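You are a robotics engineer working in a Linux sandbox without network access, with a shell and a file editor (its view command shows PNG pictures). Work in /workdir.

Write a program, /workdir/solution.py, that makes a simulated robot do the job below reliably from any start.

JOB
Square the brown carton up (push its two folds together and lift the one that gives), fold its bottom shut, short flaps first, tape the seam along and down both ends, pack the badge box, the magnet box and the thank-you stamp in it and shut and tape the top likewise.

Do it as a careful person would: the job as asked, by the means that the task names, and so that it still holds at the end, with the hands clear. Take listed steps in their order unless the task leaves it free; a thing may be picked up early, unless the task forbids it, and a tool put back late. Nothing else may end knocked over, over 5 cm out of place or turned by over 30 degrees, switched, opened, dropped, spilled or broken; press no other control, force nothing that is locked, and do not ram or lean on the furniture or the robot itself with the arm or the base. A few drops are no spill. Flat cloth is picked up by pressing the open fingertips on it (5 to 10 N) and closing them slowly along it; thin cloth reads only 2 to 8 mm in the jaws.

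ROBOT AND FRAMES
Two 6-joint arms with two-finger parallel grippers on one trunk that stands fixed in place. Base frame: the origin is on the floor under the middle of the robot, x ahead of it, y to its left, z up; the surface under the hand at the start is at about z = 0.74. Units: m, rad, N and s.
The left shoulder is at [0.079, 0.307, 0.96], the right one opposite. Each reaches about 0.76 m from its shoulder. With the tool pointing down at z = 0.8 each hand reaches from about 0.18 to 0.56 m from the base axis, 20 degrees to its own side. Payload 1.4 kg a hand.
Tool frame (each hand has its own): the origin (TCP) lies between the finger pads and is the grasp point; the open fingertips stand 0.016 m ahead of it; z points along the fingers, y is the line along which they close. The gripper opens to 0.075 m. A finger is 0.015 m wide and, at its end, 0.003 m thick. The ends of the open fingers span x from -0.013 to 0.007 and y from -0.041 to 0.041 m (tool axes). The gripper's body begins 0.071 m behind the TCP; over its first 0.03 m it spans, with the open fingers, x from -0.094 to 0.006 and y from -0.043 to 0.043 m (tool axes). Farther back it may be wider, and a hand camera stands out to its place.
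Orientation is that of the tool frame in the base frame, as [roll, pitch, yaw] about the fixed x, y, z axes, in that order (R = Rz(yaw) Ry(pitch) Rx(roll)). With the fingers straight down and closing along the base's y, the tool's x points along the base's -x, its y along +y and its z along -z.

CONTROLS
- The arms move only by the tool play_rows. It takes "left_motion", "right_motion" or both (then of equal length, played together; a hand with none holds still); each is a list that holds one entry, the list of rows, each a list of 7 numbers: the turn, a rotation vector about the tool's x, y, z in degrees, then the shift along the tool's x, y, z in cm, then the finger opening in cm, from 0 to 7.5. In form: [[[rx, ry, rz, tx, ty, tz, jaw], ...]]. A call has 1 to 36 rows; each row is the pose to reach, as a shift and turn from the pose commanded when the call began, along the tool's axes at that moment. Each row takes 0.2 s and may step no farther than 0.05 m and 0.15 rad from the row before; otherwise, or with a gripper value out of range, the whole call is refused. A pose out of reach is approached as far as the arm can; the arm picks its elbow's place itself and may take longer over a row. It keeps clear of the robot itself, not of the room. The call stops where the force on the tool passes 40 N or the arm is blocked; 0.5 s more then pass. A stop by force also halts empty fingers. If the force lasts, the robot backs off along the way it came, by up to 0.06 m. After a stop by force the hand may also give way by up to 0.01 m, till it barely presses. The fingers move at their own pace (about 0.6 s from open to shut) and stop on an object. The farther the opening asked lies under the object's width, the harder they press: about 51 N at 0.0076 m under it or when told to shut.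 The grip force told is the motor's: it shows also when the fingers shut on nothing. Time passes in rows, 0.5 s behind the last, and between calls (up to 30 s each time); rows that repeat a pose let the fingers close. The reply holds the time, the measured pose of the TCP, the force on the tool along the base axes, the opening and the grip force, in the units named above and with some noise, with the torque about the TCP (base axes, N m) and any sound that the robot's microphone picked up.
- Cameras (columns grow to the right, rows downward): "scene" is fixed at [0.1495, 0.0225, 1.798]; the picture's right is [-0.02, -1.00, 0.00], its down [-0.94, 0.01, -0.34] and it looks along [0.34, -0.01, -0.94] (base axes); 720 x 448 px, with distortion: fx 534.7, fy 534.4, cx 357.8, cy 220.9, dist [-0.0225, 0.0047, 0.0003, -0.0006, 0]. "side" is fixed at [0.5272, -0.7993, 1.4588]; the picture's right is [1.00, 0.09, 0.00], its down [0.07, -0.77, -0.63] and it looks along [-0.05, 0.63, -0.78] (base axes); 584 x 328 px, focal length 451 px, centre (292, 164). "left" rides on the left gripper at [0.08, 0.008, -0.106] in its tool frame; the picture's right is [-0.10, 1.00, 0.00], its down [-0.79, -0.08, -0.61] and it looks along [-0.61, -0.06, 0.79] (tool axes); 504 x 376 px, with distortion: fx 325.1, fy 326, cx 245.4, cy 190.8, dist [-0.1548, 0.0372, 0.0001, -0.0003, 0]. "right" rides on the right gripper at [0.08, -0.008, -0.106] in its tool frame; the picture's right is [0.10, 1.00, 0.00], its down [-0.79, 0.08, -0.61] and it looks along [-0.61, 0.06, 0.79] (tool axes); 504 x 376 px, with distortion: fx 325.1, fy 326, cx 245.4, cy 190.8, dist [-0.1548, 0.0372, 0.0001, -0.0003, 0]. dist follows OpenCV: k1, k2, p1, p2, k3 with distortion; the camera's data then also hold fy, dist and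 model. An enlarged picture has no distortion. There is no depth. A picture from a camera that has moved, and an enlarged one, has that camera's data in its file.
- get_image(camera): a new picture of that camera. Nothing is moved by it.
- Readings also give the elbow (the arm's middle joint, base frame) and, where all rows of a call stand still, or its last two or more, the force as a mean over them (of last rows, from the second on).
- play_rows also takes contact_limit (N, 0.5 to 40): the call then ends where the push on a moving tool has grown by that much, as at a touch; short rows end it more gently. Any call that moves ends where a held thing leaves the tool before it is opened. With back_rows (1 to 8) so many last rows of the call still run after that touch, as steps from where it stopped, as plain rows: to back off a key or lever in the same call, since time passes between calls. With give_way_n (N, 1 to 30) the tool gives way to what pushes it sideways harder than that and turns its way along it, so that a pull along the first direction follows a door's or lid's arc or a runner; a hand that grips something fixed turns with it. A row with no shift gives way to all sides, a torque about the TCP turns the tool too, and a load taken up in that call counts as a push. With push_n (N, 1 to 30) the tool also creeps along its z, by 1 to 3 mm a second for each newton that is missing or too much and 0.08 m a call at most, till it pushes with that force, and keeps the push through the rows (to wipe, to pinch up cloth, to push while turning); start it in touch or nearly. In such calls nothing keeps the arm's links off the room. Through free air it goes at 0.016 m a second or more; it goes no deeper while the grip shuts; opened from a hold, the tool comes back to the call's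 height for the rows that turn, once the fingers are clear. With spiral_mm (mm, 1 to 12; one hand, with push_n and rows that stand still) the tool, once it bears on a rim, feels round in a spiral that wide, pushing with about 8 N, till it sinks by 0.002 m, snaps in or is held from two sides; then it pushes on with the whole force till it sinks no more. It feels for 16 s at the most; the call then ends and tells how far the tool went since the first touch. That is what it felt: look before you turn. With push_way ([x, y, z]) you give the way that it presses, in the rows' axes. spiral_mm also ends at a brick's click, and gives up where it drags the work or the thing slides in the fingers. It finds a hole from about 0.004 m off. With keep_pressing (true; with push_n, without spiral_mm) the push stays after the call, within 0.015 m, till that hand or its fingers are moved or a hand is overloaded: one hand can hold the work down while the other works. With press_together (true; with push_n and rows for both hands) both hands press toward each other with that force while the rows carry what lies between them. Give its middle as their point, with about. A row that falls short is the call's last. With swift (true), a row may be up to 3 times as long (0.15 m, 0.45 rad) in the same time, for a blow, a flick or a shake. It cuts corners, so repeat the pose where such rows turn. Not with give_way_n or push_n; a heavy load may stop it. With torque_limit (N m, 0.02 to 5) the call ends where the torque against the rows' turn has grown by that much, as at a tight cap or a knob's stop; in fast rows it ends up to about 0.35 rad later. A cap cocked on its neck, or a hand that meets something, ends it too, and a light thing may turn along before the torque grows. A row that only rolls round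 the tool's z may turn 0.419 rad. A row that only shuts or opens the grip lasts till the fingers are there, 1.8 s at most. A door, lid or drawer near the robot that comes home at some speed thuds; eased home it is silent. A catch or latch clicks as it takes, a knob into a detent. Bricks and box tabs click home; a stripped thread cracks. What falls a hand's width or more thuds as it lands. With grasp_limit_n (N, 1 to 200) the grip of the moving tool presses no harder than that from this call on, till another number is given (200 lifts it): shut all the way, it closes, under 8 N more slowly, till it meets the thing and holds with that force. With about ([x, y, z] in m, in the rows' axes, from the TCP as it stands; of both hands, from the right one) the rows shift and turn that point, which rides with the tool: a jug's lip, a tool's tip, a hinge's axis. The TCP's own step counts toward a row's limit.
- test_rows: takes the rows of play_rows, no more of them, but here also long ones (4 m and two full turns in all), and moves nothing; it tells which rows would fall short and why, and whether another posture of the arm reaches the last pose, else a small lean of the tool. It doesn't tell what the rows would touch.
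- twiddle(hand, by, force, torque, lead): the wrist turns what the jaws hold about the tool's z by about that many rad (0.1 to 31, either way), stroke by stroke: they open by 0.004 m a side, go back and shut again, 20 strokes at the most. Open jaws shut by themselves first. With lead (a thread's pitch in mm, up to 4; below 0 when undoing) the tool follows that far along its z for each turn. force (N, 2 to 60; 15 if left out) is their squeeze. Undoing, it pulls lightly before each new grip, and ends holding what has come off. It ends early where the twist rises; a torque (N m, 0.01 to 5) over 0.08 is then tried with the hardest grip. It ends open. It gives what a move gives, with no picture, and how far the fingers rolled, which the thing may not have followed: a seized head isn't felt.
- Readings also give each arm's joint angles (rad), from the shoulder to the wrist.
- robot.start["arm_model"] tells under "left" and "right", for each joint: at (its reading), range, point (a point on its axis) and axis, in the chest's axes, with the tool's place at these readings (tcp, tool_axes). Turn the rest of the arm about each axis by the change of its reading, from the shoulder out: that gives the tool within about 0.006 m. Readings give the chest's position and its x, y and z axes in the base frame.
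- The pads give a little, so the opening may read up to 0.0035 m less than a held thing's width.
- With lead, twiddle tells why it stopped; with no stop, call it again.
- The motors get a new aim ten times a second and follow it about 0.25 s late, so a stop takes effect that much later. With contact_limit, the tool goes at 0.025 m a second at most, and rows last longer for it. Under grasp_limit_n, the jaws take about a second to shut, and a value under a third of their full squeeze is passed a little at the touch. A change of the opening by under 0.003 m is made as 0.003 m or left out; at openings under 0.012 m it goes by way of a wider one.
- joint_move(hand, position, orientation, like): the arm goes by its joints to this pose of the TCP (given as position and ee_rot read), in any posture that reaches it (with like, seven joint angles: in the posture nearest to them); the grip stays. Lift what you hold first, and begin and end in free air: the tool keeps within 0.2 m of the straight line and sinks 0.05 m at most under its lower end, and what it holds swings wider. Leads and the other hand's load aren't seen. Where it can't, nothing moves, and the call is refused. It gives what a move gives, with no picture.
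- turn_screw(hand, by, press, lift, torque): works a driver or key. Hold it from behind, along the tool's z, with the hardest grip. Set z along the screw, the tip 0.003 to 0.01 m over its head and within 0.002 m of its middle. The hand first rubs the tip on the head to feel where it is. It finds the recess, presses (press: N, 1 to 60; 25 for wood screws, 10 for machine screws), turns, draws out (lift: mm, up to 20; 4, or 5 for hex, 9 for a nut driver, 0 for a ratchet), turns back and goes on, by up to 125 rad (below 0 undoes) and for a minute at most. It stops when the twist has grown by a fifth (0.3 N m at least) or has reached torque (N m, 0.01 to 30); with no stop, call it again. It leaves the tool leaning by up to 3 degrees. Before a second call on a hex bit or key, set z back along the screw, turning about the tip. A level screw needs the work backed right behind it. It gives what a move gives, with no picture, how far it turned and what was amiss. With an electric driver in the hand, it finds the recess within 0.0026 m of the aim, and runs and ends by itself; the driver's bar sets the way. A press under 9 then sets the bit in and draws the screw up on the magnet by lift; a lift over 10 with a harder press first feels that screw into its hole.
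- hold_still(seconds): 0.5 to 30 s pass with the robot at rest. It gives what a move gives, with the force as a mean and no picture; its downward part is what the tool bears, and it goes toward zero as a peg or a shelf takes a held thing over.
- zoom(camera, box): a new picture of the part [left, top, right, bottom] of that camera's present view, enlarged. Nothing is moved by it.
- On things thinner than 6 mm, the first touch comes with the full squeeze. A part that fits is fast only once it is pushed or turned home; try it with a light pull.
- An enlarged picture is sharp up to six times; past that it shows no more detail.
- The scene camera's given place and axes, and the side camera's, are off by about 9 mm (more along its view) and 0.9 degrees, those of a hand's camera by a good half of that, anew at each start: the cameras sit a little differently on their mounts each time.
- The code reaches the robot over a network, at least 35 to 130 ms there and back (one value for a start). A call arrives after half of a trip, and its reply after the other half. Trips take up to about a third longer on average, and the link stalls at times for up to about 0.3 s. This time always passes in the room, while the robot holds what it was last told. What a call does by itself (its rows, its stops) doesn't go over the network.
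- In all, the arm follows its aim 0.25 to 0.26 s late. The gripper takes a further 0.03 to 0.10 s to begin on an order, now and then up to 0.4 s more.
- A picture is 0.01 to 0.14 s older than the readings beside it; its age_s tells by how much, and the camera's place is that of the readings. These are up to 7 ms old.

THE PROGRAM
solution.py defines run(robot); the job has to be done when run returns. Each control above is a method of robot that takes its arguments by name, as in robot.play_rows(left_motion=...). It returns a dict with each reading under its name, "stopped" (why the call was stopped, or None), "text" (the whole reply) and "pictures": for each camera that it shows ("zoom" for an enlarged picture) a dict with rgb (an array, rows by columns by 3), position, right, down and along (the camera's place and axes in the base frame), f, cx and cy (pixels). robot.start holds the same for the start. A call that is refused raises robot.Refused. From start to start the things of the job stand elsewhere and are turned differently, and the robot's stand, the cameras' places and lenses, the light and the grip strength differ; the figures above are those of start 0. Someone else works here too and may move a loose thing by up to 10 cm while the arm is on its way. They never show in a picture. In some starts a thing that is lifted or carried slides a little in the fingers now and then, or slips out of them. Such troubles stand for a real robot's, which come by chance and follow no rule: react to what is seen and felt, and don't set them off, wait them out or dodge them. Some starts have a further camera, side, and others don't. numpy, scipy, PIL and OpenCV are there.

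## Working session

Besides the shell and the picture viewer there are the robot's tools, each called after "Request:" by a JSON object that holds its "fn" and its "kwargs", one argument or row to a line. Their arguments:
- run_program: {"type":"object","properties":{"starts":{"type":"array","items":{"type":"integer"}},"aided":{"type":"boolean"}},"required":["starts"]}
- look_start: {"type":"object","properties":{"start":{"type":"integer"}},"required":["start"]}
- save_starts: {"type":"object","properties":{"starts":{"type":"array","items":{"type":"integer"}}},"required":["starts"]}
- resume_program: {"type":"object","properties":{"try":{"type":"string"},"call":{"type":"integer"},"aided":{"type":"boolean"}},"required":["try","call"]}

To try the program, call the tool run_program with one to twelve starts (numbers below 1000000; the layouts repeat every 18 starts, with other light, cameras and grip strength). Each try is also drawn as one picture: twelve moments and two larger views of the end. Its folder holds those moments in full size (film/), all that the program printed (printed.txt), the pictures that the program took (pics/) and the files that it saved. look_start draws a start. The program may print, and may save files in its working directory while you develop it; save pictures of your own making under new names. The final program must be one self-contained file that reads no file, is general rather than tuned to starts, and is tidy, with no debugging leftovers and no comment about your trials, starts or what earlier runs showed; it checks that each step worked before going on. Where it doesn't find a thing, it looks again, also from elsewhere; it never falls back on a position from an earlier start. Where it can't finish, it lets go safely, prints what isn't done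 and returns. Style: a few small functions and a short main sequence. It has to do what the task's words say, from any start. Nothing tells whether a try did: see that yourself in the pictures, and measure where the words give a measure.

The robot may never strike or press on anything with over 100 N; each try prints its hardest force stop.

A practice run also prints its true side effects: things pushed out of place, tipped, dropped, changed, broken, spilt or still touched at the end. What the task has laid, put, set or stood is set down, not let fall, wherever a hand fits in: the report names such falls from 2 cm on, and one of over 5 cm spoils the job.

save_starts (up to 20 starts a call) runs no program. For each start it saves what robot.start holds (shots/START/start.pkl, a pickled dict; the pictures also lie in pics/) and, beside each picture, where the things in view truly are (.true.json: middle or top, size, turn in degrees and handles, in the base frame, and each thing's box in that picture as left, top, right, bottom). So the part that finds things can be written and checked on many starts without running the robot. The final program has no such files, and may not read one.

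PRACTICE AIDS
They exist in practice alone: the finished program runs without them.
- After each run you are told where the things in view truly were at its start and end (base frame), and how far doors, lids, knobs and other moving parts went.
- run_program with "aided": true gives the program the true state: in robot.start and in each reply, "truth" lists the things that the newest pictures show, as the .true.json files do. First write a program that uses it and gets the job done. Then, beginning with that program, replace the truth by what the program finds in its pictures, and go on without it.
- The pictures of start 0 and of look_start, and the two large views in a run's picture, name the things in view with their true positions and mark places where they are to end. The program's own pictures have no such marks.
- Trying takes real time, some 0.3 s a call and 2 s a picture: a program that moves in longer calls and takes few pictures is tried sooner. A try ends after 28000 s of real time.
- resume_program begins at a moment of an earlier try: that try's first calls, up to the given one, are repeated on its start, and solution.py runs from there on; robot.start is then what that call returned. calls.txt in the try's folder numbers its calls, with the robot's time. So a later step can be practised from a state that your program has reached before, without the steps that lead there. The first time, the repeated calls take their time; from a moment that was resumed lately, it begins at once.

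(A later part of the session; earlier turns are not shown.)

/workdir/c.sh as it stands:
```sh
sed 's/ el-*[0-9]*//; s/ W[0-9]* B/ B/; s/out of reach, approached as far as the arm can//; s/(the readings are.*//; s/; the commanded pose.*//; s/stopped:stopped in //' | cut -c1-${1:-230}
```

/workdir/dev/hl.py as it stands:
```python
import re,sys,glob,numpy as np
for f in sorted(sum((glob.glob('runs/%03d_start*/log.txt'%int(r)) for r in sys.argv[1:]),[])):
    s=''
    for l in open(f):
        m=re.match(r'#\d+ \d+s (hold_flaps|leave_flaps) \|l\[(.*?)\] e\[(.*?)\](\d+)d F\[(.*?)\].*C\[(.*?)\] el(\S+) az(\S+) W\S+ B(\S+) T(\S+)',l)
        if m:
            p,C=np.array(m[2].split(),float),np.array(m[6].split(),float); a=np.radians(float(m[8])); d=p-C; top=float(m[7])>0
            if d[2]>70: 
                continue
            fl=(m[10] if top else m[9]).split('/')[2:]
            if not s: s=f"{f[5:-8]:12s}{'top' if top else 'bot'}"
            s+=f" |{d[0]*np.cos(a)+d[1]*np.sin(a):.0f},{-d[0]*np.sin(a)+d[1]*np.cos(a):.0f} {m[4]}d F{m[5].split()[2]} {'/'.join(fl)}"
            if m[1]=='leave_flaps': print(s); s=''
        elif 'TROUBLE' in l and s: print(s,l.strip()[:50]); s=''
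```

```bash
cd /workdir && sed -n '/^def hold_flaps/,/^def leave/p' runs/094_start17/solution.py; python3 dev/hl.py 88 90 94 | cut -c1-120; grep -B6 -A6 "TROUBLE tape right hand out" runs/099_start13/log.txt | head -30 | ./c.sh 260; echo; grep -m1 -B8 -A22 "TROUBLE stand" runs/099_start16/log.txt | ./c.sh 250; grep -m1 -B3 "TROUBLE stand" runs/099_start13/log.txt | ./c.sh 250
```

```text
def hold_flaps(rig, box):
    """Presses both long flaps shut near the robot's end, and the carton down on the table."""
    arm, hand = rig.left, partial(pressing, box, -0.04)
    held = arm.easiest(([hand(0.006, force, yaw, tilt) for force in (14, 19, 19)]
                        for tilt in (54, 51, 48, 45, 42) for yaw in (62, 70)), enough=0.02)
    rig.travel({arm: hand(0.09, 0, 15, 30)})
    rig.go(arm, hand(0.05, 0, 15, 30), step=0.015)
    rig.go(arm, hand(0.032, 3, 15, 32), hand(0.018, 9, 30, 40), *held, step=0.007, swing=0.07, hold=2)
    check(-0.012 < arm.point()[2] - box.c[2] < 0.02, 'the long flaps do not go down')


def leave_flaps(rig, box):
088_start5  top |-47,4 2d F21 90/91 |-38,7 2d F-1 90/91
090_start0  bot |-49,10 5d F19 90/19 |-50,3 3d F-1 90/18
090_start0  bot |45,71 6d F19 90/14 TROUBLE tape the roller does not follow the carton
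090_start1  bot |-45,0 2d F20 90/90 |-38,3 2d F-2 90/90
090_start1  top |-46,3 2d F20 90/90 |-38,1 1d F-1 91/90
090_start17 bot |-41,2 1d F19 90/90 TROUBLE tape the tape gun has slipped
090_start17 bot |-39,3 1d F20 90/90 TROUBLE tape the tape gun has slipped
090_start2  bot |-41,5 1d F18 90/90 |-36,4 1d F0 73/90
090_start2  bot |-37,1 1d F21 90/90 |-45,5 2d F-3 90/88
090_start2  bot |-48,-1 1d F21 90/90 TROUBLE tape the roller does not follow the carton
094_start0  bot |-41,2 1d F19 90/91 |-40,-2 1d F-1 90/91
094_start0  top |-45,11 2d F21 90/83 |-43,8 2d F-2 91/38
094_start0  top |-42,9 2d F20 90/48 |-42,9 3d F-2 91/43
094_start0  top |-41,9 2d F21 90/84 |-41,5 2d F-2 90/90
094_start17 bot |-42,3 2d F19 90/90 |-36,3 1d F-1 90/90
094_start17 bot |-42,3 1d F18 90/90 TROUBLE tape stopped in row 6 (right hand): the he
094_start2  bot |-41,47 13d F22 49/46 TROUBLE tape the long flaps do not go down
094_start2  bot |-41,3 1d F19 90/90 |-37,3 2d F-1 90/90
094_start2  bot |-41,5 1d F20 90/90 |-38,4 2d F-2 90/90
094_start2  top |-61,21 6d F28 90/47 |-63,24 7d F14 91/36
094_start2  top |4,-15 6d F22 62/43 TROUBLE tape the carton has moved
094_start3  bot |-39,2 1d F20 90/90 |-37,0 1d F-2 90/90
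094_start3  bot |-41,3 1d F20 90/90 |-38,4 2d F-1 90/90
094_start3  top |-42,6 2d F20 90/90 |-38,5 2d F-2 90/90
094_start6  bot |-40,8 2d F20 90/90 |-38,6 2d F-1 90/90
094_start6  bot |-41,5 2d F20 90/90 |-39,5 2d F-2 90/90
094_start6  top |-42,10 1d F18 90/45 |-39,7 2d F0 91/41
094_start6  top |-44,10 2d F19 90/50 |-39,2 1d F-1 91/44
094_start6  top |-44,11 2d F19 90/51 |-40,7 2d F-2 91/44
094_start7  bot |-44,4 1d F19 90/90 |-40,4 2d F-1 90/90
  gun -126 -40 5.5 [ 0.  -0.2 -0.7] in hand [6 3 2] [ 0.5 -0.2  0.6] roller true [-125 1 -37] read [-126 1 -39] al 41
#586 926s roll |l[402 -29 842] e[-12 3 -6]3d F[2 0 23] g74 |r[136 -121 942] e[2 0 2]1d F[-5 -2 -2] g22 C[374 -44 792] az19 B93/90/90/90 T98/98/90/91 heard:rip
  gun -126 -52 5.5 [-0.  -0.3 -0.8] in hand [6 3 2] [ 0.2 -0.3  0.9] roller true [-124 0 -48] read [-126 1 -52] al 41
#587 928s roll |l[402 -29 842] e[-12 3 -6]3d F[1 0 23] g74 |r[136 -121 935] e[1 -1 6]1d F[-5 -2 -2] g22 C[374 -44 792] az19 B93/90/90/90 T98/98/90/91 right hand :row 3 (row 3: the arm would meet the robot's body; short by 0.003 m and 0.0 rad) heard:snap, rip
#588 928s roll |l[402 -29 842] e[-12 3 -6]3d F[1 1 24] g74 |r[136 -121 933] e[-1 0 -2]1d F[0 1 -4] g22 C[374 -44 792] az19 B93/90/90/90 T98/98/90/91
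#589 929s roll |l[401 -28 841] e[4 -3 6]1d F[-2 2 7] g74 |r[136 -121 933] e[-1 0 -1]1d F[-2 1 -4] g22 C[374 -44 792] az19 B93/90/90/90 T98/98/90/91
  TROUBLE tape right hand 
#590 931s let_go |l[401 -28 842] e[4 -3 6]1d F[0 0 5] g74 |r[136 -121 933] e[-1 0 -1]1d F[0 1 -5] g22 C[374 -44 792] az19 B93/90/90/90 T98/98/90/91
#591 932s withdraw |l[403 -27 843] e[2 1 1]0d F[1 0 0] g75 |r[135 -121 932] e[-1 0 -1]1d F[0 -1 -3] g22 C[374 -44 792] az19 B93/90/90/90 T98/98/90/90
#592 933s withdraw |l[398 -27 863] e[4 -2 -17]0d F[0 -1 -1] g75 |r[133 -126 942] e[-1 13 -19]2d F[-1 1 -4] g22 C[374 -44 792] az19 B93/90/90/90 T98/98/90/90 right hand :row 2 (row 2: the arm would meet the robot's body; short by 0.011 m and 0.035 rad)
#593 934s withdraw |l[397 -25 862] e[-1 2 -1]0d F[-1 0 -1] g75 |r[132 -126 941] e[-2 13 -19]2d F[-1 1 -5] g22 C[374 -44 792] az19 B93/90/90/90 T98/98/90/90
#594 935s withdraw |l[397 -25 862] e[-1 2 -1]0d F[1 0 1] g75 |r[131 -126 942] e[-1 0 0]0d F[2 -1 -4] g22 C[374 -44 792] az19 B93/90/90/90 T98/98/90/90
#595 937s withdraw |l[393 -26 982] e[0 -1 -2]0d F[-3 4 -1] g75 |r[164 -148 1041] e[28 -8 -23]15d F[0 1 -5] g22 C[375 -44 792] az19 B93/90/90/90 T98/98/90/90 heard:snap
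--
  gun -126 -40 5.5 [ 0.   0.1 -2. ] in hand [1 1 -1] [-0.2  0.3 -2.1] roller true [-125 2 -39] read [-127 0 -35] al 45
#674 1060s roll |l[388 -26 842] e[-8 4 -3]2d F[3 1 24] g74 |r[132 -99 960] e[4 1 13]2d F[-4 -2 -1] g23 C[356 -40 792] az16 B93/90/90/90 T98/98/90/91 heard:rip
  gun -126 -40 5.5 [-0.   0.2 -2. ] in hand [2 0 -1] [-0.3  0.3 -3.7] roller true [-127 3 -38] read [-123 0 -29] al 45
#675 1061s roll |l[388 -26 842] e[-8 4 -3]2d F[3 2 23] g74 |r[132 -99 957] e[2 1 22]2d F[-7 -3 2] g23 C[356 -40 792] az16 B93/90/90/90 T98/98/90/91 right hand :row 2 (row 2: the arm would meet the robot's body; short by 0.004 m and 0.017 rad) heard:rip
#676 1062s roll |l[388 -26 842] e[-8 4 -3]2d F[1 2 26] g74 |r[134 -98 957] e[0 1 1]0d F[0 0 -4] g23 C[356 -40 792] az16 B93/90/90/90 T98/98/90/91
#677 1062s roll |l[387 -25 842] e[4 -3 6]2d F[-1 2 7] g74 |r[134 -98 957] e[0 1 1]1d F[0 -1 -4] g23 C[356 -40 792] az16 B93/90/90/90 T98/98/90/91
  TROUBLE tape right hand 
#678 1064s let_go |l[387 -25 842] e[5 -3 6]2d F[-1 1 4] g74 |r[134 -98 957] e[0 1 1]1d F[1 0 -4] g23 C[356 -40 792] az16 B93/90/90/90 T98/98/90/91
#679 1065s withdraw |l[390 -25 843] e[2 1 1]0d F[-1 0 -1] g75 |r[133 -97 956] e[0 1 -1]2d F[-2 0 -6] g22 C[356 -40 792] az16 B93/90/90/90 T98/98/90/91
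#680 1066s withdraw |l[381 -21 875] e[1 1 -5]0d F[0 0 -1] g75 |r[130 -115 984] e[0 1 -1]2d F[-1 1 -5] g22 C[356 -40 792] az16 B93/90/90/90 T98/98/90/91
#681 1068s withdraw |l[383 -23 986] e[3 -1 2]1d F[-2 3 -1] g75 |r[131 -115 1089] e[1 1 1]2d F[-1 1 -6] g22 C[356 -40 792] az16 B93/90/90/90 T98/98/90/91 heard:snap
#682 1070s back_off |r[130 -115 1090] e[0 1 1]2d F[-1 1 -6] g22 C[356 -40 792] az16 B93/90/90/90 T98/98/90/91
#683 1075s put_back |r[424 -501 910] e[-2 1 1]1d F[-2 2 -5] g22 C[356 -40 792] az16 B93/90/90/90 T98/98/90/91
--
  gun -126 -40 5.5 [-0.  -0.  -0.6] in hand [0 2 -1] [-0.6  0.1 -0.9] roller true [-126 3 -26] read [-124 1 -27] al 41
#775 1213s roll |l[390 -20 842] e[-9 4 -5]2d F[3 2 22] g75 |r[127 -96 956] e[2 1 6]1d F[-7 -4 0] g22 C[359 -35 792] az16 B93/90/90/90 T98/98/90/91

#132 209s tip_up |r[259 -19 1025] e[-3 2 -8]2d F[0 0 1] g75 C[395 -4 818] az90 B0/0/0/0 T0/0/0/0
#133 212s tip_up |r[306 -3 910] e[-1 -3 -3]1d F[-1 -3 1] g75 C[395 -4 818] az90 B0/0/0/0 T0/0/0/0
#134 213s tip_up |r[311 2 921] e[3 2 7]2d F[0 -1 1] g3 C[405 -2 820] az87 B0/0/0/-23 T0/0/2/0
#135 218s tip_up |r[319 -63 1023] e[-71 51 41]57d F[-2 -3 -3] g3 C[293 -62 895] az61 B0/0/0/-8 T0/0/1/0
#136 222s tip_up |r[386 -117 978] e[-2 -4 -3]1d F[0 0 1] g3 C[350 -35 883] az17 B0/0/0/-9 T0/0/1/0
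#137 225s tip_up |r[386 -99 966] e[0 4 6]2d F[-4 -3 3] g3 C[355 -26 867] az17 B0/0/0/-2 T0/0/1/0
#138 227s tip_up |r[386 -99 967] e[1 4 7]2d F[0 0 0] g30 C[354 -25 866] az17 B0/0/0/-6 T0/0/1/0 right hand :row 1 (row 1: the arm can't take that pose from this posture; short by 0.0 m and 0.07 rad)
#139 228s tip_up |r[386 -99 967] e[0 0 0]0d F[0 0 0] g30 C[354 -25 866] az17 B0/0/0/-6 T0/0/1/0
  TROUBLE stand right hand 
#140 229s let_go |r[386 -99 967] e[0 0 0]0d F[0 0 0] g30 C[354 -25 866] az17 B0/0/0/-6 T0/0/1/0
#141 230s let_go |r[386 -99 967] e[0 0 0]0d F[0 0 0] g40 C[354 -25 866] az17 B0/0/0/-6 T0/0/1/0
#142 232s withdraw |r[386 -99 967] e[0 0 0]0d F[1 0 0] g40 C[354 -25 866] az17 B0/0/0/-6 T0/0/1/0
#143 233s withdraw |r[379 -103 1002] e[0 -1 -3]0d F[2 0 -1] g40 C[354 -25 866] az17 B0/0/0/-6 T0/0/1/0
#144 234s withdraw |r[378 -103 1002] e[0 -1 -3]0d F[0 -1 -2] g40 C[354 -25 866] az17 B0/0/0/-6 T0/0/1/0
#145 235s back_off |r[378 -103 1002] e[0 -1 -3]0d F[0 0 -1] g40 C[354 -25 866] az17 B0/0/0/-6 T0/0/1/0
#146 237s back_off C[354 -25 866] az17 B0/0/0/-6 T0/0/1/0
#147 pic scene find_lying
  lying [375.8 -21.5  16.8  99.2] 0.52 [0.03, 0.07, 0.3, 0.32, 0.52] true C[354 -25 866] az17 B0/0/0/-6 T0/0/1/0
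#148 242s tip_up |r[252 -75 1032] e[-2 -1 -1]1d F[1 0 1] g75 C[354 -25 866] az17 B0/0/0/-6 T0/0/1/0
#149 245s tip_up |r[300 -33 945] e[9 7 30]7d F[-3 -3 6] g75 C[396 5 866] az15 B0/1/0/-6 T0/0/2/0
#150 247s tip_up |r[293 -32 922] e[2 9 9]2d F[0 0 0] g3 C[458 8 929] az20 B0/-22/0/-6 T0/0/1/0
#151 252s tip_up |r[307 -83 1020] e[-83 30 39]65d F[-1 -1 -4] g3 C[423 -136 917] az-13 B0/-22/0/-6 T0/0/1/0
#152 256s tip_up |r[393 -111 983] e[5 1 2]2d F[0 1 2] g3 C[426 -203 882] az-59 B0/13/0/-6 T0/0/1/0
#153 259s tip_up |r[391 -94 976] e[5 9 16]4d F[-3 -1 5] g3 C[432 -194 874] az-59 B0/5/0/-6 T0/0/12/0
#154 260s tip_up |r[388 -100 962] e[3 3 2]1d F[-1 -2 0] g30 C[415 -205 866] az-61 B0/2/0/-6 T0/0/0/0
#155 261s tip_up |r[391 -98 1014] e[6 5 4]2d F[-2 -2 -2] g30 C[415 -205 866] az-61 B0/2/0/-6 T0/0/0/0
#156 264s rest C[415 -205 866] az-61 B0/2/0/-6 T0/0/0/0
#157 pic scene find_box
  box [363 -188] [17 102 0 0 0 2 45] 0.35 0.99 true C[415 -205 866] az-61 B0/2/0/-6 T0/0/0/0
== fold_short_flaps #157 264s C[415 -205 866] az-61 B0/2/0/-6 T0/0/0/0
#158 pic scene find_box
#146 230s tip_up |r[386 -99 968] e[1 4 8]2d F[-2 -2 3] g3 C[357 -24 866] az17 B0/0/0/-2 T0/0/1/0
#147 232s tip_up |r[387 -99 969] e[2 4 9]2d F[0 0 0] g30 C[357 -24 866] az17 B0/0/0/-5 T0/0/1/0 right hand :row 1 (row 1: the arm can't take that pose from this posture; short by 0.0 m and 0.07 rad)
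#148 233s tip_up |r[387 -99 969] e[0 0 0]0d F[1 -1 1] g30 C[357 -24 866] az17 B0/0/0/-5 T0/0/1/0
  TROUBLE stand right hand 
```

```bash
cd /workdir && wc -l src/* && cat src/1_base*
```

```text
  375 src/1_base.py
  214 src/2_see.py
  130 src/3_look.py
  120 src/4_items.py
  117 src/5_square.py
  137 src/6_stand.py
   85 src/7_fold.py
  242 src/8_tape.py
   55 src/8_turn.py
   64 src/8_u_pack.py
   55 src/9_main.py
 1594 total
"""Squares up a flat carton, folds and tapes its bottom, turns it over, packs it, and folds and tapes its top."""
from collections import namedtuple
from contextlib import suppress
from functools import partial

import cv2
import numpy as np
from scipy.spatial.transform import Rotation

X, Y, Z = np.eye(3)
ZERO = np.zeros(3)
DEG = np.pi / 180
TABLE = 0.74


class Trouble(Exception):
    """A step did not go as planned."""


def check(condition, trouble):
    if not condition:
        raise Trouble(trouble)


# ---- geometry

def turn(vector):
    return cv2.Rodrigues(np.asarray(vector, float))[0]


def turn_of(R):
    return cv2.Rodrigues(R)[0].ravel()


def norm(vector):
    return float(np.linalg.norm(vector))


def unit(vector):
    return np.asarray(vector, float) / norm(vector)


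def cross(a, b):
    return np.array([a[1] * b[2] - a[2] * b[1], a[2] * b[0] - a[0] * b[2], a[0] * b[1] - a[1] * b[0]])


def heading(yaw):
    return np.array([np.cos(yaw), np.sin(yaw), 0])


def wrap(angle, period=2 * np.pi):
    return (angle + period / 2) % period - period / 2


def frame(z, y):
    """The tool orientation that points along z and closes as nearly as it can along y."""
    z = unit(z)
    y = unit(y - z * (y @ z))
    return np.column_stack([cross(y, z), y, z])


def lean(towards, degrees):
    """Straight down, tipped towards a level direction."""
    return unit(towards) * np.sin(degrees * DEG) - Z * np.cos(degrees * DEG)


def between(a, b, share):
    return a[0] + (b[0] - a[0]) * share, a[1] @ turn(turn_of(a[1].T @ b[1]) * share)


# ---- the arms

Aim = namedtuple('Aim', 'p R jaw wrench', defaults=(None, np.zeros(6)))
OPEN = 0.075
TIP = np.array([0, 0, 0.016])
HAND_OUTLINE = np.array([[0.1, 0, -0.106], [-0.094, 0.043, -0.071], [-0.094, -0.043, -0.071], [0.006, 0.043, -0.071],
                         [0.006, -0.043, -0.071], [-0.044, 0.04, -0.166], [-0.044, -0.04, -0.166]])
JOINT_LOW = np.array([-2.583, -1.536, 0.035, -1.536, 0.035, -2.059])
JOINT_HIGH = np.array([3.019, 2.059, 3.054, 1.536, 3.107, 2.059])
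JOINT_STIFFNESS = np.array([80, 80, 80, 10, 10, 10])
JOINT_FRICTION = np.radians([0.3, 1.3, 1.0, 1.2, 0.95, 0.85])
JOINT_FLEX = np.radians([0.03, 0.05, 0.1, 0.35, 0.6, 1.3])
# How far an arm may differ from its readings: joint zeros, joint flex, shoulder place and turn, camera place and turn.
ARM_DOUBT = np.r_[np.radians([0.7, 1, 1, 3, 1.2, 2]), 0.5 * JOINT_FLEX, [0.008] * 3, [0.007] * 3, [0.004] * 3,
                  [0.006] * 3]
WRIST = np.array([0.044, 0, 0.1663])
FLANGE = turn(-90 * DEG * X)
UPPER_ARM, FOREARM, ELBOW_BEND = 0.264, np.hypot(0.06, 0.245), np.arctan2(0.06, 0.245)


def touch(point, R, force=ZERO, jaw=None, tip=TIP):
    """The aim that brings the tool's point tip to point and pushes with force there."""
    lever = R @ tip
    return Aim(point - lever, R, jaw, np.r_[force, cross(lever, force)])


def platform_room(p, R):
    """How far a hand is clear of the robot's platform, and the way that leads out of it."""
    points = p + HAND_OUTLINE @ R.T
    rooms = np.column_stack([points[:, 0] - 0.173, np.abs(points[:, 1]) - 0.43, points[:, 2] - 0.869])
    tightest = rooms[rooms.max(1).argmin()]
    return tightest.max(), np.eye(3)[tightest.argmax()] * [1, np.sign(p[1]), 1]


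class Arm:
    """One arm: its kinematics, how it truly deviates from them, and what it was last told."""

    def __init__(self, name, side):
        self.name, self.side = name, side
        self.mirror = np.diag([1.0, -side, 1.0])
        self.shoulder = np.array([0.06, 0.3 * side, 0.96])
        self.home = Aim(np.array([0.28, 0.38 * side, 1.06]), frame(lean(X, 25), Y))
        self.error = np.zeros(len(ARM_DOUBT))
        self.weight, self.weight_at, self.taken_from = 0.0, ZERO, None
        self.lead = np.zeros(6)
        self.read = self.sent = self.aim = self.gap = None

    def chain(self, q):
        """The ideal tool pose at these joint angles, with the joints' places and axes."""
        R = turn(q[0] * Z)
        places, axes = [ZERO, 0.02 * R[:, 0]], [Z] + [R[:, 1]] * 3
        for angle, link in zip(q[1:4], ([0, 0, UPPER_ARM], [-0.06, 0, 0.245], [0, 0, 0.074])):
            R = R @ turn(angle * Y)
            places.append(places[-1] + R @ link)
        axes.append(R[:, 0])
        R = R @ turn(q[4] * X)
        axes.append(R[:, 1])
        R = self.mirror @ R @ turn(q[5] * Y) @ FLANGE @ self.mirror
        places = np.array(places + places[-1:]) @ self.mirror + self.shoulder
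        return places[-1] + R @ WRIST, R, places, -self.side * np.array(axes) @ self.mirror

    def solve(self, p, R):
        """The ideal joint angles for a tool pose, and how far the arm is from being stretched out."""
        w = self.mirror @ (p - R @ WRIST - self.shoulder)
        q1 = np.arctan2(w[1], w[0])
        M = turn(-q1 * Z) @ self.mirror @ R @ self.mirror
        q5, pitch = np.arccos(np.clip(M[1, 2], -1, 1)), (np.arctan2(M[0, 2], M[2, 2]) + 1) % (2 * np.pi) - 1
        M = (turn(pitch * Y) @ turn(q5 * X)).T @ M @ FLANGE.T
        out, up = np.hypot(w[0], w[1]) - 0.02 - 0.074 * np.sin(pitch), w[2] - 0.074 * np.cos(pitch)
        bend = np.arccos(np.clip((out ** 2 + up ** 2 - UPPER_ARM ** 2 - FOREARM ** 2) / (2 * UPPER_ARM * FOREARM), -1, 1))
        q2 = np.arctan2(out, up) - np.arctan2(FOREARM * np.sin(bend), UPPER_ARM + FOREARM * np.cos(bend))
        q3 = bend + ELBOW_BEND
        q = np.array([q1, q2, q3, pitch - q2 - q3, q5, np.arctan2(M[0, 2], M[0, 0])])
        return q, UPPER_ARM + FOREARM - np.hypot(out, up)

    def torques(self, q, wrench):
        """Joint torques from the arm's own weight, and those that carry its load and push with wrench."""
        p, R, places, axes = self.chain(q)
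        centres = np.array([ZERO, (places[1] + places[2]) / 2, (places[2] + places[3]) / 2, (places[3] + places[4]) / 2,
                            places[4] + 0.02 * R[:, 2], p + R @ [-0.03, 0, -0.09]])
        weights = 9.81 * np.array([[0], [1.2], [1.0], [0.45], [0.4], [0.7]])
        levers = np.cumsum((weights * centres)[::-1], 0)[::-1] - np.cumsum(weights[::-1], 0)[::-1] * places
        force = wrench[:3] + self.weight * Z
        moment = wrench[3:] + cross(R @ self.weight_at, self.weight * Z)
        return (axes * np.cross(levers, -Z)).sum(1), (axes * (np.cross(p - places, force) + moment)).sum(1)

    def slack(self, q, wrench, error):
        """How far the links stand from the motors' angles."""
        own, work = self.torques(q, wrench)
        return error[:6] + (JOINT_FLEX + error[6:12]) * (own - work)

    def actual(self, q, wrench, error):
        """The true tool pose at these motor angles."""
        p, R = self.chain(q + self.slack(q, wrench, error))[:2]
        tilt = turn(error[15:18])
        return self.shoulder + error[12:15] + tilt @ (p - self.shoulder), tilt @ R

    def motors(self, aim):
        """The motor angles that truly reach an aim, and the room left to the arm's limits."""
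        tilt = turn(-self.error[15:18])
        q, reach = self.solve(self.shoulder + tilt @ (aim.p - self.shoulder - self.error[12:15]), tilt @ aim.R)
        q = q - self.slack(q, aim.wrench, self.error)
        return q, min((q - JOINT_LOW).min(), (JOINT_HIGH - q).min(), 20 * reach)

    def ease(self, aims, above=0.0):
        """How comfortably these aims can be reached, clear of the table and the robot's platform."""
        rooms = []
        for aim in aims:
            q, room = self.motors(aim)
            lowest = (aim.p + HAND_OUTLINE @ aim.R.T)[:, 2].min()
            rooms += [room, 8 * platform_room(*self.command(q, aim.wrench))[0], 8 * (lowest - TABLE - above)]
        return min(rooms)

    def easiest(self, plans, enough=0.15, least=-np.inf, above=0.0):
        """The first of these lists of aims that is easy enough, or else the easiest; None if all are too hard."""
        best = None
        for plan in plans:
            ease = self.ease(plan, above)
            if ease > least:
                best, least = plan, ease
            if ease >= enough:
                break
        return best

    def pose(self):
        return self.actual(self.read, self.aim.wrench, self.error)

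    def point(self, tip=TIP):
        p, R = self.pose()
        return p + R @ tip

    def command(self, q, wrench):
        """The pose to ask for, so that the soft, sticky joints come to q and push with wrench."""
        q = q + self.lead + self.torques(q, wrench)[1] / JOINT_STIFFNESS
        return self.chain(np.clip(q, JOINT_LOW + 0.005, JOINT_HIGH - 0.005))[:2]

    def row(self, q, wrench, jaw):
        p, R = self.command(q, wrench)
        room, way_out = platform_room(p, R)
        return p - min(room, 0) * way_out, R, jaw

    def rows_to(self, aim, step, swing):
        joints = np.abs(self.motors(aim)[0] - self.motors(self.aim)[0]).max()
        angle = norm(turn_of(self.aim.R.T @ aim.R))
        return int(np.ceil(max(norm(aim.p - self.aim.p) / step, angle / swing, joints / 0.2)))

    def track(self, aim, count, by_joints):
        """The rows that lead to an aim, each a little ahead of the joints' friction."""
        start, aim = self.aim, aim._replace(jaw=self.aim.jaw if aim.jaw is None else aim.jaw)
        first = previous = self.motors(start)[0]
        last, rows = self.motors(aim)[0], []
        for share in np.arange(1, count + 1) / count:
            wrench = start.wrench + (aim.wrench - start.wrench) * share
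            q, room = self.motors(Aim(*between(start, aim, share), None, wrench))
            if by_joints or room < -0.05 or np.abs(q - previous).max() > 0.6:
                q = first + (last - first) * share
            self.lead = np.clip(self.lead + 6 * (q - previous), np.minimum(self.lead, -JOINT_FRICTION),
                                np.maximum(self.lead, JOINT_FRICTION))
            rows.append(self.row(q, wrench, aim.jaw))
            previous = q
        self.aim = aim
        return rows

    def nudge(self):
        """Rows that take out what the joints' friction has left of the way to the aim."""
        q = self.motors(self.aim)[0]
        miss = q - self.read
        pull = self.lead + miss
        lead = np.where((pull * miss > 0) & (np.abs(pull) > 0.7 * JOINT_FRICTION), pull,
                        0.9 * JOINT_FRICTION * np.sign(miss))
        self.lead = np.where(np.abs(miss) > 0.12 * JOINT_FRICTION, lead, self.lead)
        return [self.row(q, self.aim.wrench, self.aim.jaw)] * 2

    def forget_aim(self):
        """Takes the place where the arm stands as its aim."""
        self.sent, self.lead = self.chain(self.read)[:2], np.zeros(6)
        self.aim = Aim(*self.actual(self.read, np.zeros(6), self.error), self.aim.jaw if self.aim else self.gap)


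class Rig:
    """The robot's two arms and its cameras, and what is known of the things on the table."""

    def __init__(self, robot):
        self.robot = robot
        self.left, self.right = self.arms = Arm('left', 1), Arm('right', -1)
        self.scene_error = np.zeros(6)
        self.table_colour, self.heard, self.places = {}, [], {}
        self.upright, self.short_flaps, self.packed = False, 0, []
        self.scene = View(robot.start['pictures']['scene'])
        self.take_in(robot.start)
        for arm in self.arms:
            arm.forget_aim()

    def take_in(self, reply):
        for arm in self.arms:
            R = Rotation.from_euler('xyz', reply[arm.name + '_ee_rot']).as_matrix()
            joints = np.array(reply[arm.name + '_joint angles'])[[0, 1, 3, 4, 5, 6]]
            solved = arm.solve(np.array(reply[arm.name + '_position']), R)[0]
            arm.read = solved if np.abs(solved - joints).max() < 0.006 else joints
            arm.gap = reply[arm.name + '_finger_gap']
        self.heard.append(str(reply.get('heard', '')))

    def send(self, plan, **options):
        """Plays rows of (position, orientation, jaw) for each arm in plan."""
        rows, last = {arm: [] for arm in plan}, {arm: arm.sent for arm in plan}
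        for goals in zip(*plan.values()):
            count = 1 + int(max(max(norm(goal[0] - last[arm][0]) / 0.048, norm(turn_of(last[arm][1].T @ goal[1])) / 0.145)
                                for arm, goal in zip(plan, goals)))
            for arm, goal in zip(plan, goals):
                rows[arm] += [(*between(last[arm], goal, (i + 1) / count), goal[2]) for i in range(count)]
                last[arm] = goal
        total = len(next(iter(rows.values())))
        for part in np.array_split(np.arange(total), -(-total // 36)):
            motions = {}
            for arm in plan:
                p0, R0 = arm.sent
                motions[arm.name + '_motion'] = [[
                    np.r_[turn_of(R0.T @ R) / DEG, 100 * R0.T @ (p - p0), np.clip(100 * jaw, 0, 7.5)].tolist()
                    for p, R, jaw in rows[arm][part[0]:part[-1] + 1]]]
                arm.sent = rows[arm][part[-1]][:2]
            reply = self.robot.play_rows(**motions, **options)
            self.take_in(reply)
            stop = reply['stopped'] or next((key for key in reply if 'out of reach' in key), None)
            if stop:
                for arm in plan:
                    arm.forget_aim()
                    with suppress(self.robot.Refused):
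                        self.swing(arm, arm.aim)
                raise Trouble(stop)

    def move(self, legs, step=0.03, swing=0.1, rows=1, hold=1, by_joints=False):
        """Moves through legs, each a dict that gives some arms their next aim."""
        plan = {arm: [] for leg in legs for arm in leg}
        for leg in legs:
            count = max(rows, *(arm.rows_to(aim, step, swing) for arm, aim in leg.items()))
            for arm in plan:
                plan[arm] += arm.track(leg.get(arm, arm.aim), count, by_joints)
        self.send({arm: rows + rows[-1:] * hold for arm, rows in plan.items()})

    def go(self, arm, *aims, **pace):
        self.move([{arm: aim} for aim in aims], **pace)

    def travel(self, *legs, hold=0):
        self.move(legs, step=0.045, swing=0.14, hold=hold, by_joints=True)

    def swing(self, arm, aim):
        """Lets the robot find its own way through free air; this also renews what the arm was last told."""
        q, arm.lead = arm.motors(aim)[0], np.zeros(6)
        p, R = arm.command(q, aim.wrench)
        reply = self.robot.joint_move(hand=arm.name, position=p.tolist(), like=np.insert(q, 2, 0).tolist(),
                                      orientation=Rotation.from_matrix(R).as_euler('xyz').tolist())
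        arm.sent, arm.aim = (p, R), aim._replace(jaw=arm.aim.jaw)
        self.take_in(reply)

    def withdraw(self):
        """Stops pushing, and lifts the hands clear of whatever they were at."""
        poses = {arm: arm.pose() for arm in self.arms if norm(arm.aim.p - arm.home.p) > 0.01}
        height = max([0.02] + [0.98 - p[2] for p, _ in poses.values()])
        for back, up in ((0, 0), (0.02, 0.02), (0.02, height)) if poses else ():
            with suppress(Trouble):
                self.move([{arm: Aim(p - back * R[:, 2] + up * Z, R) for arm, (p, R) in poses.items()}], rows=3)

    def shift(self, shifts, **pace):
        """Moves arms by so much from their aims, pushing no more."""
        self.move([{arm: Aim(arm.aim.p + by, arm.aim.R) for arm, by in shifts.items()}], **{'hold': 0, **pace})

    def grip(self, arms, jaw, rows=3, **options):
        for arm in arms:
            arm.aim = arm.aim._replace(jaw=jaw)
        self.send({arm: [(*arm.sent, jaw)] * rows for arm in arms}, **options)

    def settle(self, arms, tolerance=0.002):
        for _ in range(2):
            plan = {arm: arm.nudge() for arm in arms if norm(arm.pose()[0] - arm.aim.p) > tolerance}
            if plan:
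                self.send(plan)

    def span(self):
        return norm(self.left.point() - self.right.point())

    def rest(self):
        """Brings the hands up and aside, out of the scene camera's way."""
        leg = {arm: arm.home for arm in self.arms if norm(arm.aim.p - arm.home.p) > 0.01}
        if leg:
            self.travel(leg)

    def look(self, arm):
        """A picture from a hand's camera."""
        view = View(self.robot.get_image(camera=arm.name)['pictures'][arm.name], self.table_colour.get(arm.name))
        self.table_colour[arm.name] = view.table
        view.ride_on(arm)
        return view

    def overview(self, point=None, size=0.5):
        """A picture from the scene camera, enlarged around point if one is given."""
        if point is None:
            picture = self.robot.get_image(camera='scene')['pictures']['scene']
        else:
            middle, half = self.scene.project(point), self.scene.K[0, 0] * size / 2 / norm(point - self.scene.p)
            box = np.clip([middle - half, middle + half], 0, self.scene.warm.shape[::-1]).ravel()
            picture = self.robot.zoom(camera='scene', box=[int(edge) for edge in box])['pictures']['zoom']
        view = View(picture, self.scene.table)
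        view.p, view.R = view.placed(self.scene_error)
        return view
```

```bash
cd /workdir && cat src/6_stand* src/7_fold*
```

```text
# ---- standing the carton up and moving it

WORK_PLACES = {False: np.array([0.357, -0.032, 17 * DEG]), True: np.array([0.382, -0.04, 19.5 * DEG])}
SAG = 12 * DEG
SQUEEZE = 6


class Box:
    """The standing carton: the middle of its rim, and its directions along and across the seam."""

    def __init__(self, place, rim, long_flaps=(90, 90)):
        self.place, self.long_flaps = place, long_flaps
        self.c, self.u, self.v = np.array([place[0], place[1], rim]), heading(place[2]), heading(place[2] + np.pi / 2)

    def at(self, u, v, z):
        return self.c + u * self.u + v * self.v + z * Z


def rim_height(upright):
    return TABLE + LONG_WALL + (CARD if upright else FLAP + 0.0005)


def standing_carton(upright, usual=STRAIGHT):
    """The carton on its closed bottom, or else on its top flaps, which may sway."""
    def shape(x, y, yaw, corner=90 * DEG, sway=0.0, *flaps):
        height = rim_height(upright) - LONG_WALL / 2 - (not upright) * FLAP * (1 - np.cos(sway))
        return carton(np.array([x, y, height]), turn(yaw * Z), corner,
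                      np.full(4, 90 * DEG) if upright else (0, 0, sway, -sway), flaps or usual)
    return shape


def find_box(rig):
    """Measures the standing carton, and how far its long flaps are bent in."""
    (x, y, yaw), shape = rig.places['carton'], standing_carton(rig.upright)
    rig.rest()
    view = rig.overview(np.array([x, y, TABLE + 0.1]), 0.55)
    evidence, fits = view.mask('brown') - view.mask('table'), []
    for long_flaps in (0, 0), (0, 45), (45, 0), (45, 45), (90, 90):
        rest = np.radians([90, 0, rig.short_flaps, rig.short_flaps, *long_flaps])
        place = search(view, lambda *place: shape(*place, *rest), 'brown', np.array([x, y]), 0.13,
                       yaw + np.arange(-32, 33, 4) * DEG)[1]
        fits.append(fit([view], shape, 'brown', np.r_[place, rest], [0.02, 0.02, 0.1, 0.1, 0.05, 0.1, 0.1, 0.25, 0.25]))
    found = max(fits, key=lambda found: (paint(evidence.shape, view.project(shape(*found.x))) * evidence).sum())
    note('box', found.x, found.seen, found.matched)  #dev
    check(found.seen > 0.25 and found.matched > 0.6, 'the carton does not stand as it should')
    rig.places['carton'] = found.x[:3]
    return Box(found.x[:3], rim_height(rig.upright), found.x[7:] / DEG)


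def follow_box(rig, box):
    """Measures the shut carton again while the hands are on it; None if it is not about there."""
    guess = np.r_[box.c[:2], box.place[2], 90 * DEG, 0, SHUT]
    found = fit([rig.overview(box.c, 0.5)], standing_carton(rig.upright), 'brown', guess,
                [0.015, 0.012, 0.04, 0.03, 0.1] + [0.01] * 4, (0.035, 0.025, 0.015, 0.008, 0.004, 0.003))
    note('box', found.x, found.seen, found.matched)  #dev
    return Box(found.x[:3], box.c[2]) if found.seen > 0.22 and found.matched > 0.8 else None


def tip_up(rig, place):
    """Tips the carton up onto its top flaps by a bottom flap, and turns it lengthwise."""
    arm, goal = rig.right, WORK_PLACES[False]
    held = np.array([-LONG_WALL / 2 - 0.058, 0, (WIDTH + CARD) / 2])
    foot = np.array([LONG_WALL / 2 + FLAP, 0, -WIDTH / 2 - CARD])
    start = on_table(place) + turn(place[2] * Z) @ held

    def standing(sag=0.0, lift=0.0):
        R = turn(goal[2] * Z) @ turn(sag * X)
        hinge = Box(goal, rim_height(False)).at(0, -(WIDTH + CARD) / 2, lift)
        return Aim(hinge + 0.058 * R[:, 2], R @ frame(lean(X, 22), Y))

    def tipped(share):
        yaw, pitch = place[2] + (goal[2] - 90 * DEG - place[2]) * share ** 1.5, (28 + 62 * share) * DEG
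        height = (turn(pitch * Y) @ (held - foot))[2] + min(0.022, 0.1 * share)
        return Aim(on_table(start + (standing(SAG).p - start) * [share ** 2, share, 0], height),
                   turn(yaw * Z) @ turn((pitch + SAG * share) * Y) @ frame(heading(22 * DEG), -Z))

    pinch = Aim(on_table(start, 0.18) + 0.008 * heading(place[2]), tipped(0).R, OPEN)
    before = pinch._replace(p=pinch.p - 0.055 * pinch.R[:, 2] * [1, 1, 0])
    rig.travel({arm: before._replace(p=before.p + 0.12 * Z)})
    rig.go(arm, before, pinch, step=0.02)
    rig.grip([arm], 0)
    check(arm.gap > 0.001, 'the flap is not in the fingers')
    rig.go(arm, *map(tipped, np.linspace(0, 1, 13)[1:]), standing(SAG, 0.022), step=0.015, swing=0.07, hold=0)
    rig.go(arm, standing(SAG, 0.004), standing(), step=0.006, swing=0.05)
    rig.grip([arm], 0.03)
    rig.shift({arm: 0.05 * Z})


def stand(rig):
    """Stands the carton bottom up, unless it does so already."""
    try:
        place = find_lying(rig, 90 * DEG)
    except Trouble:
        place = None
    if place is not None:
        tip_up(rig, place)
    rig.places['carton'] = WORK_PLACES[False]
    find_box(rig)


def carry(rig, poses):
    """Squeezes the long walls between the sides of the shut fingertips, about which the carton can swing.

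    Each pose on the way gives the x, y, yaw and height of the point between the hands, and their lean forwards."""
    def hands(pose, force=0.0, gap=0.0, up=0.0):
        v, leg = heading(pose[2] + np.pi / 2), {}
        for arm in rig.arms:
            side = arm.side * v
            point = on_table(pose, pose[3] + up) + (WIDTH / 2 + CARD + 0.002 + gap) * side
            leg[arm] = touch(point, turn(-pose[4] * DEG * v) @ frame(lean(-side, 36), v), -force * side, 0)
        return leg

    first, last = poses[0], poses[-1]
    rig.travel(hands(first, 0, 0.07, 0.04))
    rig.move([hands(first, 0, 0.03), hands(first, 0, 0.008)], step=0.02)
    rig.settle(rig.arms)
    rig.move([hands(first, 2), hands(first, SQUEEZE)], rows=3)
    try:
        check(abs(rig.span() - WIDTH - 0.01) < 0.014, 'the carton is not between the hands')
        rig.move([hands(pose, SQUEEZE) for pose in poses[1:]], step=0.008, swing=0.07, hold=2)
    finally:
        rig.move([hands(last, 2), hands(last, 0, 0.005)], rows=2, hold=0)
    rig.move([hands(last, 0, 0.03), hands(last, 0, 0.07, 0.04)], hold=0)
    rig.places['carton'] = np.array(last[:3])


def bring_to_work_place(rig):
    """Slides the standing carton to where both arms can work on it."""
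    goal, height = WORK_PLACES[rig.upright], rim_height(rig.upright) - TABLE - 0.03
    for left in range(4, -1, -1):
        box = find_box(rig)
        if (np.abs(box.place - goal) < np.array([0.01, 0.01, 2.5 * DEG]) * (1 + 0.5 * (left < 3))).all():
            return box
        check(left, 'the carton could not be brought to its place')
        carry(rig, [(*place, height, 25) for place in np.linspace(box.place, goal, 3)])


# ---- folding the flaps

def short_flap_light(rig, box):
    """How bright it is beside each short wall, against the table: dark inside the carton, bright on a folded flap."""
    view = rig.overview(box.c, 0.55)
    u, v = np.meshgrid(np.arange(0.055, 0.095, 0.004), np.arange(-0.015, 0.016, 0.005))
    places = (view.project(box.at(end * u[..., None], v[..., None], -0.008)) for end in (1, -1))
    return np.array([np.median(sample(view.light, pixels)) for pixels in places]) / np.median(
        view.light[view.mask('table') > 0.5])


def fold_short_flaps(rig):
    """Bends both short flaps in and pinches them against their walls, so that they stay down."""
    box = bring_to_work_place(rig)
    before = short_flap_light(rig, box)

    def hands(inward, height, torque=0.0, jaw=0.055):
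        """The inner fingertips, so far in from the short walls and above the rim."""
        tip, leg = np.interp(height, [-0.026, 0.055, 0.095], [24, 35, 47]), {}
        for arm in rig.arms:
            out, side = arm.side * box.u, arm.side * box.v
            point = box.c + (0.1375 - inward) * out + (height - 0.003) * Z + 0.002 * side
            push = -torque / (inward ** 2 + height ** 2) * (height * out + inward * Z)
            leg[arm] = touch(point, frame(lean(-side, tip), cross(side, Z)), push, jaw)
        return leg

    path = [hands(-0.003, 0.055), hands(0.02, 0.052, 0.24), hands(0.035, 0.04, 0.33), hands(0.04, 0.02, 0.33),
            hands(0.04, 0, 0.33), hands(0.036, -0.026, 0.33), hands(0.044, -0.026, 0.17)]
    rig.travel(hands(-0.025, 0.095))
    rig.move([hands(-0.025, 0.055)])
    rig.move(path, step=0.01)
    for jaw in (0.013, 0.055) * 2:
        with suppress(Trouble):
            rig.grip(rig.arms, jaw, rows=4)
    rig.move([hands(0.036, 0.03), hands(0.02, 0.095)], hold=0)
    rig.short_flaps = 95
    after = short_flap_light(rig, find_box(rig))
    note('light', before, after)  #dev
    check((after > np.minimum(1.25 * before, 0.6)).all(), 'a short flap does not stay down')


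def crease_long_flap(rig, box, arm, other):
    """Presses a long flap flat with one hand, while the other, open, backs the opposite wall."""
    side, edge = arm.side * box.v, TIP - 0.009 * X
    hinge, brace = box.c + WIDTH / 2 * side, box.c - (WIDTH / 2 + CARD) * side - 0.01 * Z
    angle, torque, reach = 0, 0.35, 0.061

    def normal(angle):
        return side * np.cos(angle * DEG) + Z * np.sin(angle * DEG)

    def hands(angle, torque=0.0, off=0.0, up=0.0):
        push = -torque / 0.058 * normal(np.interp(angle, [12, 60, 92], [0, 42, 88]))
        point = hinge + reach * normal(angle + 90) + (0.005 + off) * normal(angle) + up * Z
        return {arm: touch(point, frame(lean(-side, 18) + 0.3 * box.u, cross(side, Z)), push, 0, edge),
                other: touch(brace - off * side + up * Z, frame(lean(side, 50), cross(Z, side)), -(push @ side) * side,
                             OPEN, edge)}

    rig.travel(hands(0, 0, 0.035, 0.04))
    rig.move([hands(0, 0, 0.025), hands(0, 0, 0.008)], step=0.02, hold=0)
    for _ in range(20):
        goal, before = min(max(angle, 0) + 12, 92), angle
        rig.move([hands(goal, torque)], step=0.008, rows=2)
        lever = arm.point(edge) - hinge - (other.point(edge) - brace) @ side * side
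        radius = np.hypot(lever @ side, lever[2])
        angle = (np.arctan2(-lever @ side, lever[2]) + 0.005 / radius) / DEG
        note('long', round(goal), round(torque, 2), round(1000 * reach), round(angle), round(1000 * radius))  #dev
        if angle > 88 or angle > 80 and angle < before + 1.5 and torque > 0.6:
            break
        torque = np.clip(torque + 0.015 * (goal - angle) + 0.05 * (goal == 92), 0.3, 0.9)
        reach = np.clip(reach + 0.8 * (0.06 - radius), 0.055, 0.085)
    reach = 0.061
    rig.move([hands(min(angle, 70), 0.2, 0.002), hands(min(angle, 45), 0, 0.006), hands(min(angle, 25), 0, 0.025)],
             step=0.02, hold=0)


def fold_long_flaps(rig):
    """Creases both long flaps, so that they stay bent in far enough for one hand to press them shut."""
    for left in range(4, -1, -1):
        box = bring_to_work_place(rig)
        if min(box.long_flaps) > 34:
            return
        check(left, 'a long flap does not stay bent')
        crease_long_flap(rig, box, *(rig.arms if box.long_flaps[0] <= 34 else rig.arms[::-1]))
```

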